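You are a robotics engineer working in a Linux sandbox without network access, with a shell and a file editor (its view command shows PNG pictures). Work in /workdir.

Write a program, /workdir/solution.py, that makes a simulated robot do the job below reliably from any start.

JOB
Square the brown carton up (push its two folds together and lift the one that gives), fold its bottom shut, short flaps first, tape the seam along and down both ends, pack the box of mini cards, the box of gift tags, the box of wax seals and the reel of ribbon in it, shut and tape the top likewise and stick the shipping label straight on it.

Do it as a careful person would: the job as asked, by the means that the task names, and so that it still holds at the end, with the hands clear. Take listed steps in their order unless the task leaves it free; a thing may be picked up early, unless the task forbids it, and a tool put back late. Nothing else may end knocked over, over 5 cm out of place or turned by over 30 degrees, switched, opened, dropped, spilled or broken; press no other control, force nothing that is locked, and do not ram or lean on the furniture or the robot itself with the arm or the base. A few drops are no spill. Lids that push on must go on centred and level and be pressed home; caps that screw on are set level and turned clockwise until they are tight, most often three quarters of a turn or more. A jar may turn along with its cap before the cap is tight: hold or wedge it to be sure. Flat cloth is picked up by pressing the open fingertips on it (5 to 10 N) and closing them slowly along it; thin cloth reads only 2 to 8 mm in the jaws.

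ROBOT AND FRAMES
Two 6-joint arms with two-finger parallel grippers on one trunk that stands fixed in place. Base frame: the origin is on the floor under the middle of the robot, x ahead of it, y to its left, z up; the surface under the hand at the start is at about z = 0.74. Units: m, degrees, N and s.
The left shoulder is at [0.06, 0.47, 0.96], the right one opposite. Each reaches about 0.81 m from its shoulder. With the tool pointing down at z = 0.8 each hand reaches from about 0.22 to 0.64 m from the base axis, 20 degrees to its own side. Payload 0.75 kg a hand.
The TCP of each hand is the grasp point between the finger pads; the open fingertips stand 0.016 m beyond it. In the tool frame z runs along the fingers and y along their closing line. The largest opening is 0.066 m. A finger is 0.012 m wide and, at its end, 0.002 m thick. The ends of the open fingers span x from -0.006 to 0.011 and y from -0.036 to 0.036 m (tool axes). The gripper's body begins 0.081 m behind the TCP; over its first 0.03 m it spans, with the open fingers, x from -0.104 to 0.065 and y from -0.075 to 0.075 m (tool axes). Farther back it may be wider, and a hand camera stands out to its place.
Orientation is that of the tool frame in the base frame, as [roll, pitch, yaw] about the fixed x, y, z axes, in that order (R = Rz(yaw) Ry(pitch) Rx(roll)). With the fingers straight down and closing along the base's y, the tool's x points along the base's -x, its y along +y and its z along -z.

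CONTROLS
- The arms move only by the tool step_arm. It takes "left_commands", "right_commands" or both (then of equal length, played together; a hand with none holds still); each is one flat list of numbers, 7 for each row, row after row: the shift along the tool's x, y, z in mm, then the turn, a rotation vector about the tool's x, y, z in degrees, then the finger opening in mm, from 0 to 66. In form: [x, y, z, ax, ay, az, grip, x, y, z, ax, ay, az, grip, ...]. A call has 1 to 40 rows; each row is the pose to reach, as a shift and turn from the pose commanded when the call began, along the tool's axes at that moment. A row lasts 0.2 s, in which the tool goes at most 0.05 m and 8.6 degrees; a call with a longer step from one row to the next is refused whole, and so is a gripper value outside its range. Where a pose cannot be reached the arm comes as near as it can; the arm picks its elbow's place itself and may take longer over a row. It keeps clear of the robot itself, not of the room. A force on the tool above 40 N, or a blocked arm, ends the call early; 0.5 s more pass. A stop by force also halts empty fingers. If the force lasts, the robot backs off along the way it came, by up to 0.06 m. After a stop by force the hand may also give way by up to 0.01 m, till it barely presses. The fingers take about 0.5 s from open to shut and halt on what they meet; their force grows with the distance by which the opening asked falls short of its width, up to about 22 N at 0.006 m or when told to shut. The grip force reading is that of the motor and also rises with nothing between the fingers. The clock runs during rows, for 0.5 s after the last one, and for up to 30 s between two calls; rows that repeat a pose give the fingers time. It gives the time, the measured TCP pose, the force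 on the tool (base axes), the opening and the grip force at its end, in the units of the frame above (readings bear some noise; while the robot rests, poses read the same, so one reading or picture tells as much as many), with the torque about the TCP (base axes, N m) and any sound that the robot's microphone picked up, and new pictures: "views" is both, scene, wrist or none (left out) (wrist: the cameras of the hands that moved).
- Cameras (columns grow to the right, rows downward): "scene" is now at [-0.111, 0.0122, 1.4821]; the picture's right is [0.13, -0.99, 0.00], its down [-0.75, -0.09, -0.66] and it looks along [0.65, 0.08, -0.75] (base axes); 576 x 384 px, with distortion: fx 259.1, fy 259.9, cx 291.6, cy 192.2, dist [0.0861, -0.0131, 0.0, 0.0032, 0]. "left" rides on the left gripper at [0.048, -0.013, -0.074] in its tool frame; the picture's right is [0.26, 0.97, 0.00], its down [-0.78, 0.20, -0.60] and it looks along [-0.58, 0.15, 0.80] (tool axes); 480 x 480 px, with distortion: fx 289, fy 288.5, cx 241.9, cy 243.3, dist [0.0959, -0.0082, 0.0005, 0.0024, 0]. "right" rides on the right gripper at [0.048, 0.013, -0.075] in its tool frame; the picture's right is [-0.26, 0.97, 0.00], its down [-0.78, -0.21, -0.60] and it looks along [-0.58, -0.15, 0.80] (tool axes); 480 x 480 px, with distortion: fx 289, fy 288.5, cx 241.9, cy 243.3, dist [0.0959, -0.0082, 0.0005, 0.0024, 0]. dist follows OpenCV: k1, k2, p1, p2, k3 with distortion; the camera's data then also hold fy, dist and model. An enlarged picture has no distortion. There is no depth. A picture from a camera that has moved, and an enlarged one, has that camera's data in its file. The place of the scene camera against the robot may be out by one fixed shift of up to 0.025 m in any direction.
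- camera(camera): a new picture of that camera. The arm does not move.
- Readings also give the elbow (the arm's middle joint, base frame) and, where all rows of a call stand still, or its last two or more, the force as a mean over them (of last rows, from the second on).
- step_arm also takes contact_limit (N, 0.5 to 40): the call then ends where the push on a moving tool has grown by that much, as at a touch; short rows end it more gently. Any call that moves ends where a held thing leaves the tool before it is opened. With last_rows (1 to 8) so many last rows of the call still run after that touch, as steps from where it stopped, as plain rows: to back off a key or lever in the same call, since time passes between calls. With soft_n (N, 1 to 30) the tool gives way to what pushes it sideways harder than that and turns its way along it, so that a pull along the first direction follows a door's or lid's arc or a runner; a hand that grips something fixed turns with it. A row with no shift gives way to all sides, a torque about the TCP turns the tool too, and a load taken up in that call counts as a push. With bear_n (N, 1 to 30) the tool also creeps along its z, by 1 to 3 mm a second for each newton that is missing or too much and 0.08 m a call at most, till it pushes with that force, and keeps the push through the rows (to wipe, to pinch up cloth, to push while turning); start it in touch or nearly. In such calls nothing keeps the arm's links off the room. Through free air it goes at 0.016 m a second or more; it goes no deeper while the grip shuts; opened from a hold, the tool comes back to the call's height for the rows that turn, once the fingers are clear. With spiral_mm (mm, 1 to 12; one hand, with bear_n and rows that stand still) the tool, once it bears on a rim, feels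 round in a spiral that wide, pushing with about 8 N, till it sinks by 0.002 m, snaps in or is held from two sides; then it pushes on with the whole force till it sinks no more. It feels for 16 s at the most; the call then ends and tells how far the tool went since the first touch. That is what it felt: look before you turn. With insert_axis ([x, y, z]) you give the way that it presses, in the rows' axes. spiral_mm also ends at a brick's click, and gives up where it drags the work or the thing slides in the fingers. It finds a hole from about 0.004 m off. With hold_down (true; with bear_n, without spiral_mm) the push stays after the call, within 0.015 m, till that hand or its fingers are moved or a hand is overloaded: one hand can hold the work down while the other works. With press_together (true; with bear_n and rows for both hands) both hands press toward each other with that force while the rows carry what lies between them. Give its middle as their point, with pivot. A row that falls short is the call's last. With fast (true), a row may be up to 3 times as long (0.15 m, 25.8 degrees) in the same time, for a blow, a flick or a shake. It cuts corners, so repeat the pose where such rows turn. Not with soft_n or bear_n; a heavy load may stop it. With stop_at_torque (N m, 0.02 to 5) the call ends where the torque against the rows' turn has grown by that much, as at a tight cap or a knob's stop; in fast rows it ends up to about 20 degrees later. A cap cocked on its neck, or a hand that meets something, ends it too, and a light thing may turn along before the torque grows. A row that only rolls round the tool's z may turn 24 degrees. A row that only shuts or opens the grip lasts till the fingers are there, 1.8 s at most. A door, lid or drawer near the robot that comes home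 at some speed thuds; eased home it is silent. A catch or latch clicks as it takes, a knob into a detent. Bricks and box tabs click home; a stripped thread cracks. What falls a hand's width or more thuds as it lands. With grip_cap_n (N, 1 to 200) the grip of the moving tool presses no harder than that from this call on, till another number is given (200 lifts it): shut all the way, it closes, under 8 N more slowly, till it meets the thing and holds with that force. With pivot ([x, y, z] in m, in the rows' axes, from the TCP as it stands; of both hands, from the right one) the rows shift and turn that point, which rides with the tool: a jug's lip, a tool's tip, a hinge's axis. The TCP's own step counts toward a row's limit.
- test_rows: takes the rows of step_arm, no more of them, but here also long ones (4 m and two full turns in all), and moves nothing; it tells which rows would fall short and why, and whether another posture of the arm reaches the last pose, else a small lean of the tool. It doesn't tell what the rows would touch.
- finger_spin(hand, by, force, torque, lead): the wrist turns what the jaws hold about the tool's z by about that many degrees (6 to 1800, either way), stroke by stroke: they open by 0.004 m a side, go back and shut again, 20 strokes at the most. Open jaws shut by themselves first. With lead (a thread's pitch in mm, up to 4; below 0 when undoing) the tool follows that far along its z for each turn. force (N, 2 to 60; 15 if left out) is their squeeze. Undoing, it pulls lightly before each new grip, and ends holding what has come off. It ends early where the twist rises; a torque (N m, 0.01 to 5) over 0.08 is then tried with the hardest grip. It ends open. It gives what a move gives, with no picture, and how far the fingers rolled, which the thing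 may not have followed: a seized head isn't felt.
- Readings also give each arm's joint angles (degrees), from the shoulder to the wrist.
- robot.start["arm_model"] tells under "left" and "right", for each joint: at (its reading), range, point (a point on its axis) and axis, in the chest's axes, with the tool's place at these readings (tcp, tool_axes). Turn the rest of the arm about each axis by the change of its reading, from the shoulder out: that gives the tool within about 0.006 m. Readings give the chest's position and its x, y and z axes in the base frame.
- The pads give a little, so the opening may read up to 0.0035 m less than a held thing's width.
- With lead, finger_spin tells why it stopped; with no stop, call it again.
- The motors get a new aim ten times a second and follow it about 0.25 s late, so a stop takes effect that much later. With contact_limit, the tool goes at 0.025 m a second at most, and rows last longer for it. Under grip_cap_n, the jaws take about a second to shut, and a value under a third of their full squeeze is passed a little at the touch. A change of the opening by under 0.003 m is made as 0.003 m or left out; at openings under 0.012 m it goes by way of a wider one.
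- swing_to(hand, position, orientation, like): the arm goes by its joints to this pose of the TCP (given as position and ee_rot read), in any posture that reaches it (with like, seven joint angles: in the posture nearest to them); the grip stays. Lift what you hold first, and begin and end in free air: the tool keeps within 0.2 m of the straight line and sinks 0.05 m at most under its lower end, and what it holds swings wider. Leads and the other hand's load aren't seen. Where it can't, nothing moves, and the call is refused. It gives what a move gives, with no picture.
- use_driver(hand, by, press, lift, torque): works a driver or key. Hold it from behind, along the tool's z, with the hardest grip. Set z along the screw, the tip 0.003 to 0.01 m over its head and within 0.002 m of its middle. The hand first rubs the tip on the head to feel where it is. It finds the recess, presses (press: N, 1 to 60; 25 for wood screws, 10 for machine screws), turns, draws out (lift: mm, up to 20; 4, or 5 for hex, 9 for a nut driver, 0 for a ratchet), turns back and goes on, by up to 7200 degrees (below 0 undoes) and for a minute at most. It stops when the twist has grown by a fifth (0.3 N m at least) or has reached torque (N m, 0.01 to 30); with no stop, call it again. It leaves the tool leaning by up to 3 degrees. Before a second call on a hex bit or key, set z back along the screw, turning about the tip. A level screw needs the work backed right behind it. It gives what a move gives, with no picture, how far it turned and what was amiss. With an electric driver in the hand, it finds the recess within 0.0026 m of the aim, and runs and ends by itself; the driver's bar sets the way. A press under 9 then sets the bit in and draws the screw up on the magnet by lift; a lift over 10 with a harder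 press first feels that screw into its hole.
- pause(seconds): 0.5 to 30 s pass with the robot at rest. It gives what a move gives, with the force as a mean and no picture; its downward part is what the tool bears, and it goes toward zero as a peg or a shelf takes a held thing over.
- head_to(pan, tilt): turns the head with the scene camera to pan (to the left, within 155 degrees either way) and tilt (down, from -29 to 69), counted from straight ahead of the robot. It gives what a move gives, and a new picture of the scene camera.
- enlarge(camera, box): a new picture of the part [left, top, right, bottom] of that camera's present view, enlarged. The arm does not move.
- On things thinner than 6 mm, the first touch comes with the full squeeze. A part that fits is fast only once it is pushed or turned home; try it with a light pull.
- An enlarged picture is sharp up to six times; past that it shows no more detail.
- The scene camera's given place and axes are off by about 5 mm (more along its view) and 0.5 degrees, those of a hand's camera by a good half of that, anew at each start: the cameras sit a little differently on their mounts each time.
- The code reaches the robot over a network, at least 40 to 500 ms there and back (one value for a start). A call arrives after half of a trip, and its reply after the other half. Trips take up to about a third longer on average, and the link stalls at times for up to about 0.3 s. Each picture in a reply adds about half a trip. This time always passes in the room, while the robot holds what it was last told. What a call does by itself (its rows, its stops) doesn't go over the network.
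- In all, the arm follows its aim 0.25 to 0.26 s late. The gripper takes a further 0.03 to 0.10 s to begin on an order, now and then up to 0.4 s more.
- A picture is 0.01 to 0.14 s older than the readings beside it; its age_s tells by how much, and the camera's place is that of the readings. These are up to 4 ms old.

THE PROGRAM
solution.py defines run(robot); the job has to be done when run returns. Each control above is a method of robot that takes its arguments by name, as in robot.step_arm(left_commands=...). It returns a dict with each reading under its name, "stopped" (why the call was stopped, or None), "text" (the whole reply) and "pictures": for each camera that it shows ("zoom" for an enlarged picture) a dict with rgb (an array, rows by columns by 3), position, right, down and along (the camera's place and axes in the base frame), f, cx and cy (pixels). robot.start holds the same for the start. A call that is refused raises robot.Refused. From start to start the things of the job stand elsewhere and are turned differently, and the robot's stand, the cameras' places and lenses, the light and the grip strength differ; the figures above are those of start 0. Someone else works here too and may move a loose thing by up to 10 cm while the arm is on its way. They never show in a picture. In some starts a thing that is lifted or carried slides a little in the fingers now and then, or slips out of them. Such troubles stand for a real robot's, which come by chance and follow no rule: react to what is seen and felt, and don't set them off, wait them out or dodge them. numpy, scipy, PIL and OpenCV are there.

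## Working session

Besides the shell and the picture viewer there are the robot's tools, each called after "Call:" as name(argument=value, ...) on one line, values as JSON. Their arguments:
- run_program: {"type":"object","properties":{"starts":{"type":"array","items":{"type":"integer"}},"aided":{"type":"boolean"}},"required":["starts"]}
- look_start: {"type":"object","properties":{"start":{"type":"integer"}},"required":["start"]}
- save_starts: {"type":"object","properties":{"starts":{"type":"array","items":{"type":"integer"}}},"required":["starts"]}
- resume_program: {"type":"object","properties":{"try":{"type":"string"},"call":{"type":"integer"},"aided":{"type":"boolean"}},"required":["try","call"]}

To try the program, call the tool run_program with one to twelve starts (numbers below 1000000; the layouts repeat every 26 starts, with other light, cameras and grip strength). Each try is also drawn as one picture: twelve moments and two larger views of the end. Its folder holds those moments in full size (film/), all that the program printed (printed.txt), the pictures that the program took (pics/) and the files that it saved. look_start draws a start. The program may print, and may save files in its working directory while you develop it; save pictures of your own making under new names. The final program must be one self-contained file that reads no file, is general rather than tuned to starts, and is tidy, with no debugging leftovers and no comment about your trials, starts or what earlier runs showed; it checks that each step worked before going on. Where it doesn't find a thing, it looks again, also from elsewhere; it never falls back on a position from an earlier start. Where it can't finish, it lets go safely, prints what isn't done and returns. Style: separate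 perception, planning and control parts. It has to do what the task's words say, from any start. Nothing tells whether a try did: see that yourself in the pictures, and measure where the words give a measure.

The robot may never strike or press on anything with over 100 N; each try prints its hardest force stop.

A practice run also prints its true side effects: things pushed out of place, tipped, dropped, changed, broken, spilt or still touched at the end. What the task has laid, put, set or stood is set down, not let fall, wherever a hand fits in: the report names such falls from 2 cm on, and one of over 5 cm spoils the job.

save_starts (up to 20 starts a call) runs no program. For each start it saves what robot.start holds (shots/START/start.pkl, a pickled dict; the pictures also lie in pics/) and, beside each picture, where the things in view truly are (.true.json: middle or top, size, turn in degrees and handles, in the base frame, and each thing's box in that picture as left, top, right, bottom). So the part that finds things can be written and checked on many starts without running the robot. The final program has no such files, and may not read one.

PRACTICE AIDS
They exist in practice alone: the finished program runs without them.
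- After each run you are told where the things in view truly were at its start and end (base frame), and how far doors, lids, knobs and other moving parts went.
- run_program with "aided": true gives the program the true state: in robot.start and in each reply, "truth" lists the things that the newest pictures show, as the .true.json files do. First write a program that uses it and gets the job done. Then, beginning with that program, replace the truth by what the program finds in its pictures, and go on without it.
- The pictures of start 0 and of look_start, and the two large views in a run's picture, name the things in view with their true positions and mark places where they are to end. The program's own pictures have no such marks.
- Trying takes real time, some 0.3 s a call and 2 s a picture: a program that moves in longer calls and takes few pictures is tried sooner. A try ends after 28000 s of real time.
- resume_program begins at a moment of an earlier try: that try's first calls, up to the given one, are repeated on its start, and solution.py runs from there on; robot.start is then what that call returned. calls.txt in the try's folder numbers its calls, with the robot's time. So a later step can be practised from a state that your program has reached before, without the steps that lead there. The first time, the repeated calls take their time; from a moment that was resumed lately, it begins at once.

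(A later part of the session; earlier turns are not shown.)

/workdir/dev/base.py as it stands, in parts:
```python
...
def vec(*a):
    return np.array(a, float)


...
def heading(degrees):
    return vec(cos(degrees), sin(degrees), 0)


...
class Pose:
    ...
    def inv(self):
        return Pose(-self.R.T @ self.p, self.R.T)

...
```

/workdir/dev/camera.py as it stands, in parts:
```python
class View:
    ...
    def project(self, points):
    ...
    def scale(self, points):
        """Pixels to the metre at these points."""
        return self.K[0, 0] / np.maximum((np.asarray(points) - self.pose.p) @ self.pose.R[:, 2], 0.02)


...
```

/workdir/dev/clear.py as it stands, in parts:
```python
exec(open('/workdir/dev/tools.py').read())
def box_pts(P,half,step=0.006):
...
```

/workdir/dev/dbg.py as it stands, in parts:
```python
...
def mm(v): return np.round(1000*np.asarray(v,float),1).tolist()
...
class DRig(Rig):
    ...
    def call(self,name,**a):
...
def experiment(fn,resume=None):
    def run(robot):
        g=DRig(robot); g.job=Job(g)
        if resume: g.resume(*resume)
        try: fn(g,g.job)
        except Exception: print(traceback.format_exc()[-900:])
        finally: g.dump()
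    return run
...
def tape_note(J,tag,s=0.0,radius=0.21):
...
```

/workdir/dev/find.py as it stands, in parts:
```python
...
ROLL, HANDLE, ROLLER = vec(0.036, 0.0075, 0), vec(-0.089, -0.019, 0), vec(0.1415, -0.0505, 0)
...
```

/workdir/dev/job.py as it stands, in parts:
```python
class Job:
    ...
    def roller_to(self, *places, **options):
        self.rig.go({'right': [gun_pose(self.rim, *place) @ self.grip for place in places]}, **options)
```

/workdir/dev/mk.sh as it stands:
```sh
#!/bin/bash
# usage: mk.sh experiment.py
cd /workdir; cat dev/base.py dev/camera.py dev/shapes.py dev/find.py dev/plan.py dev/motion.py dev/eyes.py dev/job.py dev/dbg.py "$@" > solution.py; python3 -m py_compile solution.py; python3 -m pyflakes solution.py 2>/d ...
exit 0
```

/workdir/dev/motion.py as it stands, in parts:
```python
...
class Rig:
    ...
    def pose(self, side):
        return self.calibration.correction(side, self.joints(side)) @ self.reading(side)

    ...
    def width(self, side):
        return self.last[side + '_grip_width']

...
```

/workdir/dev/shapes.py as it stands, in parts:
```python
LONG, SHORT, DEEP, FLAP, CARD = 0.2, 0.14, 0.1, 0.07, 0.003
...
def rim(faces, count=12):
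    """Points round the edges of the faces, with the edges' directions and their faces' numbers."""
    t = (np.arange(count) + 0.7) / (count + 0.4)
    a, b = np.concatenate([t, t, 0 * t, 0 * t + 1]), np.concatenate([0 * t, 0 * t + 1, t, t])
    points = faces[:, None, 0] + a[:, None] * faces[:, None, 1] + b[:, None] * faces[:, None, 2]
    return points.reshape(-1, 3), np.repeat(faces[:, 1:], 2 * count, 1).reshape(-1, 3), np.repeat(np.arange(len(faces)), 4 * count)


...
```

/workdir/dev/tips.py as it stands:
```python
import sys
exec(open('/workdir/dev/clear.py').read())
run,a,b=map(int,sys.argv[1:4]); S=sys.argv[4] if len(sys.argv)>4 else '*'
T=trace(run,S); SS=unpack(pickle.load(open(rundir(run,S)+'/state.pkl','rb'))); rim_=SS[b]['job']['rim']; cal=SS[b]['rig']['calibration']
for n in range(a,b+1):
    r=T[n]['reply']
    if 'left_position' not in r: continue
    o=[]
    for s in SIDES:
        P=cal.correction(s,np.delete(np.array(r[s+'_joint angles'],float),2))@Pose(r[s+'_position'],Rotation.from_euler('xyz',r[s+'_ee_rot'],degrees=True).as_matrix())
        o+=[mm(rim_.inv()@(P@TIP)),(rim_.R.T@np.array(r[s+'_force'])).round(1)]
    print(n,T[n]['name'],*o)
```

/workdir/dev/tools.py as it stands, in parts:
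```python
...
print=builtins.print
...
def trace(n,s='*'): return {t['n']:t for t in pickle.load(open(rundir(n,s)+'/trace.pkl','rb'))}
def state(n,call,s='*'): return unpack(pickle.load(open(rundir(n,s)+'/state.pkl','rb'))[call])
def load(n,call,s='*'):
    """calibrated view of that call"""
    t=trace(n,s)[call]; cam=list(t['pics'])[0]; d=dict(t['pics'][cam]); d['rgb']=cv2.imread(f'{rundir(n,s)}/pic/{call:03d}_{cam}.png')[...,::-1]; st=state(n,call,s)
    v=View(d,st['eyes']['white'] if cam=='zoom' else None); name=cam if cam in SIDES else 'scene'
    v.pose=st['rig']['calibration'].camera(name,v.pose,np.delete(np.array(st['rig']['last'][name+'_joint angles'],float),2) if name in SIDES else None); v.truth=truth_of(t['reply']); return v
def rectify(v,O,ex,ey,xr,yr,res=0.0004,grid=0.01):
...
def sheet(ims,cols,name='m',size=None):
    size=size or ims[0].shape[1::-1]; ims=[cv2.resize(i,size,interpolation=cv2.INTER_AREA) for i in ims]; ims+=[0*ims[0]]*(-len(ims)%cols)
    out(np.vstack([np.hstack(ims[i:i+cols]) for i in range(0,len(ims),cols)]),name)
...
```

View /workdir/out/m.png

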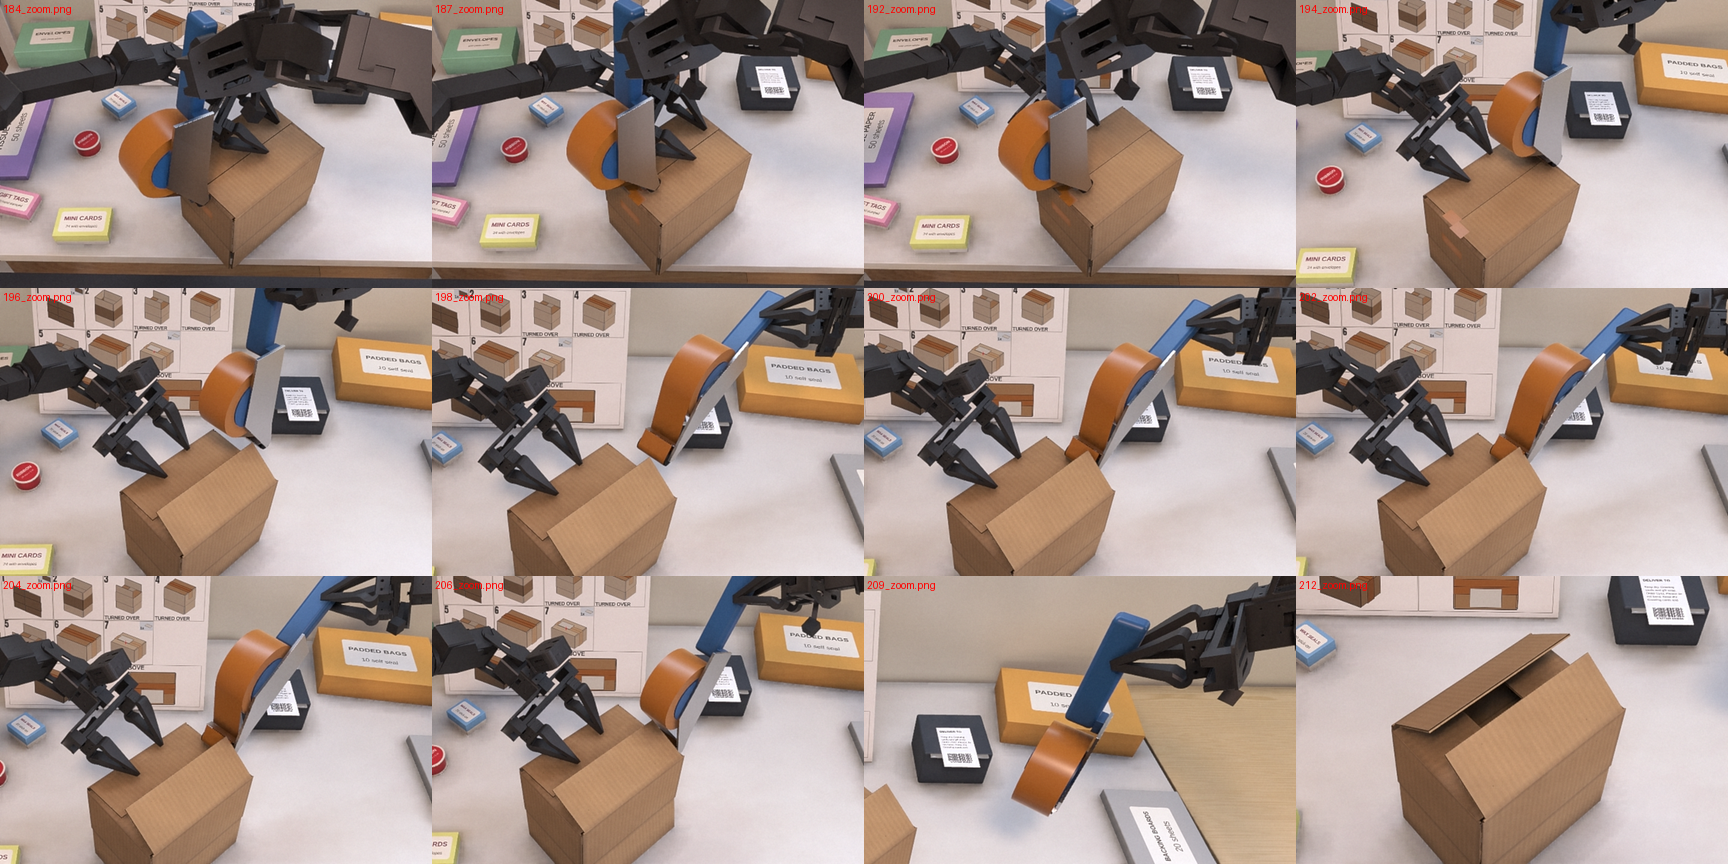

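```bash
cd /workdir && cat > dev/crop.py <<'E'
import sys
exec(open('/workdir/dev/tools.py').read())
# crop.py cols s,lat,h,radius run:call[:start] ...
cols=int(sys.argv[1]); s,l,h,rad=map(float,sys.argv[2].split(',')); ims=[]
for it in sys.argv[3:]:
    a=it.split(':'); run,n=int(a[0]),int(a[1]); S=a[2] if len(a)>2 else '*'
    v=load(run,n,S); P=state(run,n,S)['job']['rim']@vec(s,l,h); c=v.project(P); k=200/(rad*v.scale(P))
    im=cv2.warpAffine(np.ascontiguousarray(v.rgb),np.array([[k,0,200-k*c[0]],[0,k,200-k*c[1]]]),(400,400),flags=cv2.INTER_CUBIC)
    ims.append(cv2.putText(im,it,(3,14),0,0.5,(255,0,0)))
sheet(ims,cols)
E
python3 dev/crop.py 4 -0.09,0,-0.015,0.06 66:184 66:187 66:192 66:194 66:196 66:212 65:189; cat exp/e29.py | tail -16 | cut -c1-220; grep -E "^  #|^#" runs/041_*/log.txt | cut -c1-150 | head -20; python3 - <<'E'
import pickle
for t in pickle.load(open('/workdir/runs/066_start16/trace.pkl','rb')):
    for l in t['reply']['text'].split('\n'):
        if 'heard' in l: print(t['n'],l, len(t['args'].get('right_commands',[]))//7)
E
```

```text
    def T(s,h,beta=3): return gun_pose(top+s*m+h*Z+0.0*ey,az,beta)@GT.inv()
    g.go(right=[T(-0.05,0.004),T(0.10,0.004)],speed=0.04); look('end')
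    g.go(right=[T(0.125,0.010),T(0.138,0.008)],speed=0.04); look('past')
    g.go(right=T(0.136,0.0,24),speed=0.03,spin=12); look('lean')
    g.go(right=[T(0.13,-0.015,24),T(0.115,-0.025,24),T(0.09,-0.025,24)],speed=0.03,rest=1); look('wall')
    g.go(right=T(0.088,-0.055,24),speed=0.03); look('down')
    for b in (16,8,0):
        r=g.go(right=T(0.092,-0.052,b),speed=0.03,spin=10); look(f'tilt {b}')
        if 'snap' in r['text']: break
    g.go(right=[T(0.14,-0.045,b),T(0.15,0.05,3)],speed=0.05); look('away')
    L=g.cmd['left']; R=g.cmd['right']
    g.go(right=R.shifted(0.05*Z-0.3*m).turned(Z,-25),speed=0.1)
    g.go(left=[L.shifted(0.03*Z),L.shifted(0.05*Z+0.05*ey),L.shifted(0.1*Z+0.05*ey+0.2*m)],speed=0.1)
    g.zoom(top,0.25); g.parts()
    g.swing('left',tipat('left',top+0.2*m+0.0*Z,35,az+180)); g.jaws('left',66); g.cam('left')
run=experiment(main,('041_start16',181))
#173 t=240.9 above r p=[0.463, -0.2634, 1.1894] err=[1.9, 2.6, 0.8] rerr=[0.1, -0.1, 0.2] F=[-10.0, -9.5, -14.7] w=0.0217 gf=32.8 q=[35, -9, 88, -23, 
  #174 step_arm stopped=None ['heard: rip']
  #175 step_arm stopped=None ['heard: rip']
#176 t=244.7 over r p=[0.4517, -0.2309, 1.1744] err=[1.6, -1.3, 13.8] rerr=[-0.1, -2.1, 0.6] F=[-6.4, -9.2, -1.9] w=0.0217 gf=32.8 q=[41, -8, 92, -30,
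#180 t=253.3 hold2 l p=[0.3567, -0.1499, 0.9272] err=[2.7, -3.3, 10.0] rerr=[-0.9, -1.1, -0.6] F=[0.5, -2.7, 13.6] w=0.0 gf=25.5 q=[73, 49, 53, -45, 4
#181 t=253.3 hold2 r p=[0.4514, -0.2295, 1.1743] err=[1.3, 0.1, 13.7] rerr=[0.3, -1.9, 0.4] F=[-4.0, -5.8, 0.8] w=0.0217 gf=32.9 q=[42, -8, 91, -30, 5
  #182 step_arm stopped=None ['heard: rip, rip, rip, rip']
#183 t=260.7 end r p=[0.3806, 0.0012, 1.1608] err=[1.1, -2.9, 9.1] rerr=[-1.0, -1.9, 0.7] F=[-6.7, -24.7, -8.4] w=0.0218 gf=33.2 q=[73, 38, 30, -56, 9
  #184 step_arm stopped=None ['heard: rip']
#185 t=264.6 edge r p=[0.3722, 0.0157, 1.1437] err=[-3.4, -1.0, 14.7] rerr=[-0.9, -2.1, 1.3] F=[7.2, 28.0, 14.8] w=0.0233 gf=32.7 q=[74, 41, 29, -57, 
  #186 step_arm stopped=None ['heard: rip']
#187 t=266.9 down r p=[0.3784, 0.0084, 1.1096] err=[0.7, -1.6, 17.6] rerr=[-3.9, -2.4, 2.7] F=[7.4, 25.0, 13.8] w=0.0265 gf=32.7 q=[73, 36, 46, -58, 8
#189 t=269.2 tilt 18 r p=[0.3878, -0.0228, 1.1216] err=[0.4, -0.6, 16.5] rerr=[-3.4, -2.7, 2.4] F=[6.5, 19.9, 14.2] w=0.0274 gf=32.6 q=[70, 25, 60, -5
#191 t=271.4 tilt 10 r p=[0.3989, -0.0555, 1.1227] err=[1.6, -0.4, 13.6] rerr=[-3.1, -2.4, 2.5] F=[7.9, 17.1, 11.2] w=0.0274 gf=32.9 q=[66, 16, 72, -4
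#193 t=273.5 tilt 3 r p=[0.4074, -0.0859, 1.1278] err=[1.3, -1.8, 19.2] rerr=[-2.3, -3.1, 2.4] F=[8.2, 13.7, 13.0] w=0.0268 gf=32.5 q=[62, 8, 81, -45,
  #194 step_arm stopped=stopped in row 11 (right hand): the force on the tool passed its limit at 40 N (the readin ['heard: snap']
#195 t=276.5 away r p=[0.41, -0.0442, 1.138] err=[0.0, 0.0, 0.0] rerr=[0.0, 0.0, 0.0] F=[4.5, 4.8, 3.0] w=0.0282 gf=33.3 q=[64, 21, 60, -43, 74, -138]
182 heard: rip 8
186 heard: snap, rip 8
193 heard: snap 17
195 heard: rip 5
```

View /workdir/out/m.png

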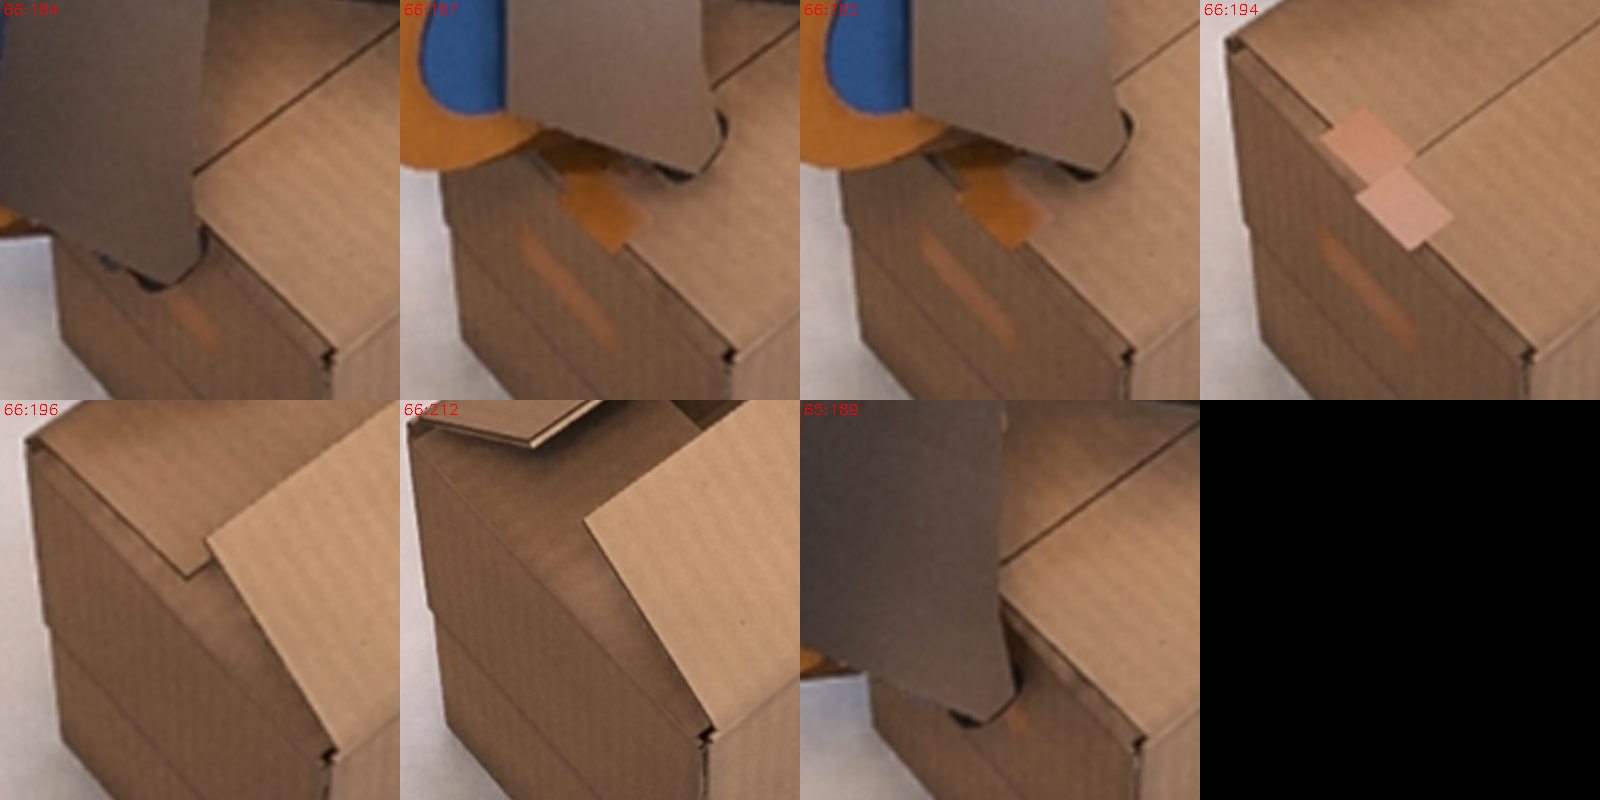

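```bash
cd /workdir && cat > exp/a9.py <<'E'
def kin(J): return J.rim.inv()@(J.rig.pose('right')@J.grip.inv()@ROLLER)-CARD*Z
def main(g,J):
    skew=90-J.corner; N=(3,0,skew-2,0); T=(3,0,0,-1)
    J.roller_to((-0.135,-0.06,*N),speed=0.04)
    J.roller_to((-0.065,-0.06,*N),speed=0.04); tape_note(J,'in',radius=0.16)
    off=0
    for s,h in ((-0.065,-0.04),(-0.065,-0.02),(-0.065,-0.008),(-0.07,0.0),(-0.078,0.006),(-0.085,0.01)):
        J.roller_to((s,h-off,*(N if h<0.003 else T)),speed=0.02); k=kin(J); print(s,h,mm(k),g.width('right'),g.heard); g.heard=''
        off+=0.8*(k[2]-h)
        if h in(-0.02,0.0,0.01): tape_note(J,'',radius=0.16)
    J.roller_to((-0.085,0.002-off,*T),(-0.06,0.002-off,*T),speed=0.02); tape_note(J,'top',radius=0.16)
run=experiment(main,('066_start16',181))
E
dev/mk.sh exp/a9.py; sed -n 178,184p runs/066_start16/calls.txt; python3 dev/tips.py 66 178 183
```

```text
178 275.4 s step_arm
179 276.2 s step_arm
180 277.1 s step_arm
181 278.0 s step_arm
182 280.2 s step_arm
183 282.0 s step_arm
184 282.1 s enlarge
178 step_arm [47.9, -5.5, 5.6] [ 1.2  0.4 15.6] [-156.1, 10.7, 185.3] [-1.2  0.8  1.5]
179 step_arm [47.9, -5.5, 5.5] [ 1.7  0.3 14.9] [-160.4, 6.5, 188.2] [-12.   15.1  -1.9]
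180 step_arm [47.9, -5.5, 5.5] [ 1.1  1.  13.7] [-159.5, 5.8, 195.9] [ -3.4   5.4 -10.5]
181 step_arm [47.9, -5.5, 5.5] [ 1.1  0.5 15.3] [-160.0, 4.3, 199.9] [ -3.    2.8 -11.9]
182 step_arm [47.9, -5.5, 5.5] [ 2.  -0.4 14.1] [-106.8, -0.3, 205.5] [-16.7  15.5  -1.1]
183 step_arm [48.0, -5.4, 5.5] [ 0.5 -0.3 15.5] [-105.6, 1.7, 248.8] [  3.3 -11.4 -10.6]
```

```bash
cd /workdir && cat > dev/walls.py <<'E'
import sys
exec(open('/workdir/dev/tools.py').read())
# walls.py run:call[:start] ... near wall and top, rectified
ims=[]
for it in sys.argv[1:]:
    a=it.split(':'); run,n=int(a[0]),int(a[1]); S=a[2] if len(a)>2 else '*'
    v=load(run,n,S); J=state(run,n+1 if n+1 in trace(run,S) else n,S)['job']; R=J['rim']; ey=R.R@heading(180-J['corner'])
    top=rectify(v,R@vec(0,0,CARD),-ey,R.R[:,0],(-0.08,0.08),(-0.103,0.115),0.0005); wall=rectify(v,R@vec(-0.103,0,CARD),-ey,Z,(-0.08,0.08),(-0.08,0),0.0005)
    ims.append(cv2.putText(np.vstack([top,wall]),it,(3,14),0,0.5,(255,0,0)))
sheet(ims,len(ims))
E
python3 dev/walls.py 66:184 66:187 66:194 65:189; cp out/m.png out/a.png; python3 dev/mm.py 3 1 39 L2 >/dev/null; python3 - <<'E'
import cv2,numpy as np,glob
a=cv2.imread('/workdir/out/a.png'); fs=sorted(glob.glob('/workdir/runs/039_*/pic/*'))[-1:]+sorted(glob.glob('/workdir/runs/043_*/pic/*zoom*'))[-1:]
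b=np.vstack([cv2.resize(cv2.imread(f),(447,298)) for f in fs]); cv2.imwrite('/workdir/out/m.png',np.hstack([a,cv2.resize(b,(447,a.shape[0]))])); print(fs)
E
```

```text
['/workdir/runs/039_start16/pic/174_zoom.png', '/workdir/runs/043_start16/pic/206_zoom.png']
```

View /workdir/out/m.png

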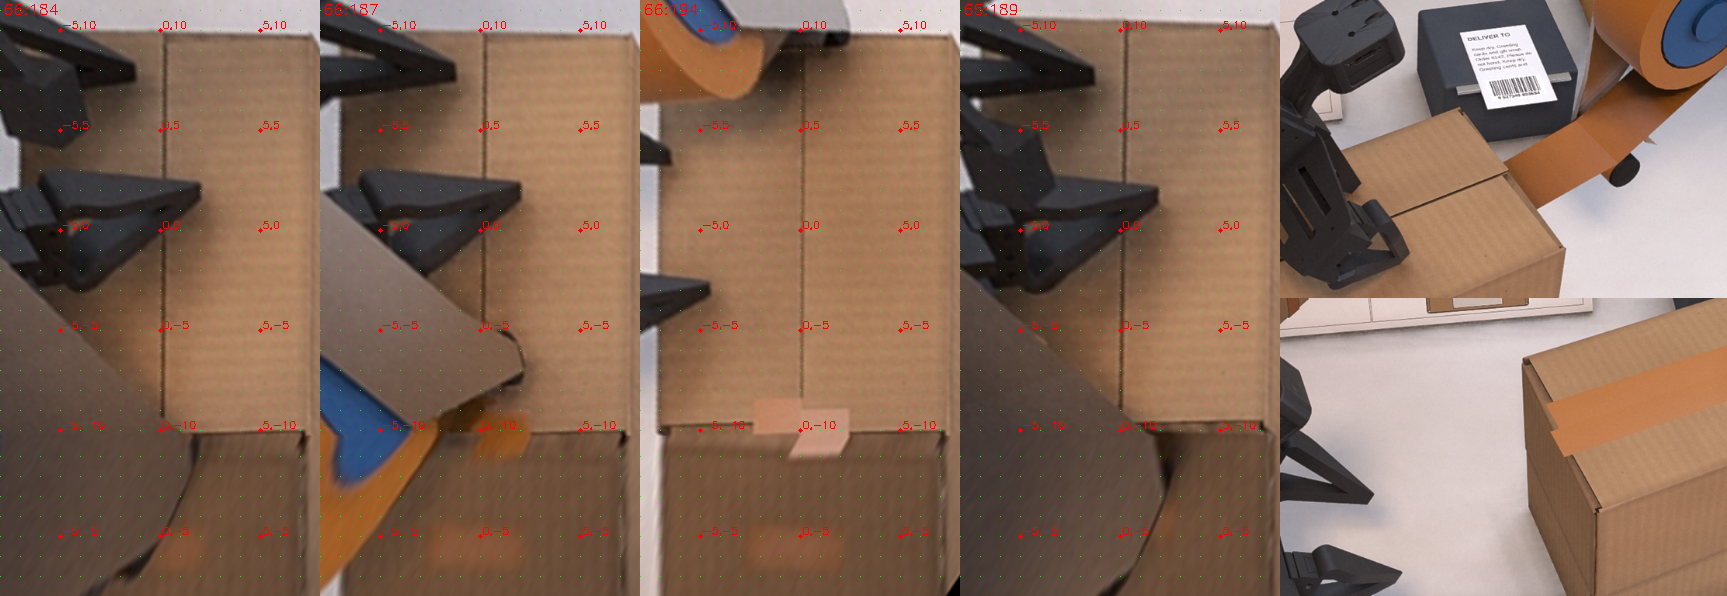

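```bash
cd /workdir; ls; ls dev exp; wc -l dev/*.py
```

```text
__pycache__
dev
exp
out
pics
runs
shots
solution.py
start0
dev:
base.py
camera.py
clear.py
crop.py
dbg.py
dry.py
eyes.py
find.py
geo.py
job.py
lg.sh
mk.sh
mm.py
montage.py
motion.py
plan.py
shapes.py
tips.py
tools.py
walls.py

exp:
a1.py
a2.py
a3.py
a4.py
a5.py
a6.py
a7.py
a8.py
a9.py
c1.py
e1.py
e10.py
e11.py
e12.py
e13.py
e14.py
e15.py
e16.py
e17.py
e18.py
e19.py
e2.py
e20.py
e21.py
e22.py
e23.py
e24.py
e25.py
e26.py
e27.py
e28.py
e29.py
e3.py
e30.py
e4.py
e5.py
e6.py
e7.py
e8.py
e9.py
  192 dev/base.py
   75 dev/camera.py
   48 dev/clear.py
   10 dev/crop.py
  119 dev/dbg.py
   54 dev/dry.py
   26 dev/eyes.py
  208 dev/find.py
   72 dev/geo.py
  222 dev/job.py
   24 dev/mm.py
   15 dev/montage.py
  134 dev/motion.py
  109 dev/plan.py
  109 dev/shapes.py
   12 dev/tips.py
   45 dev/tools.py
   10 dev/walls.py
 1484 total
```

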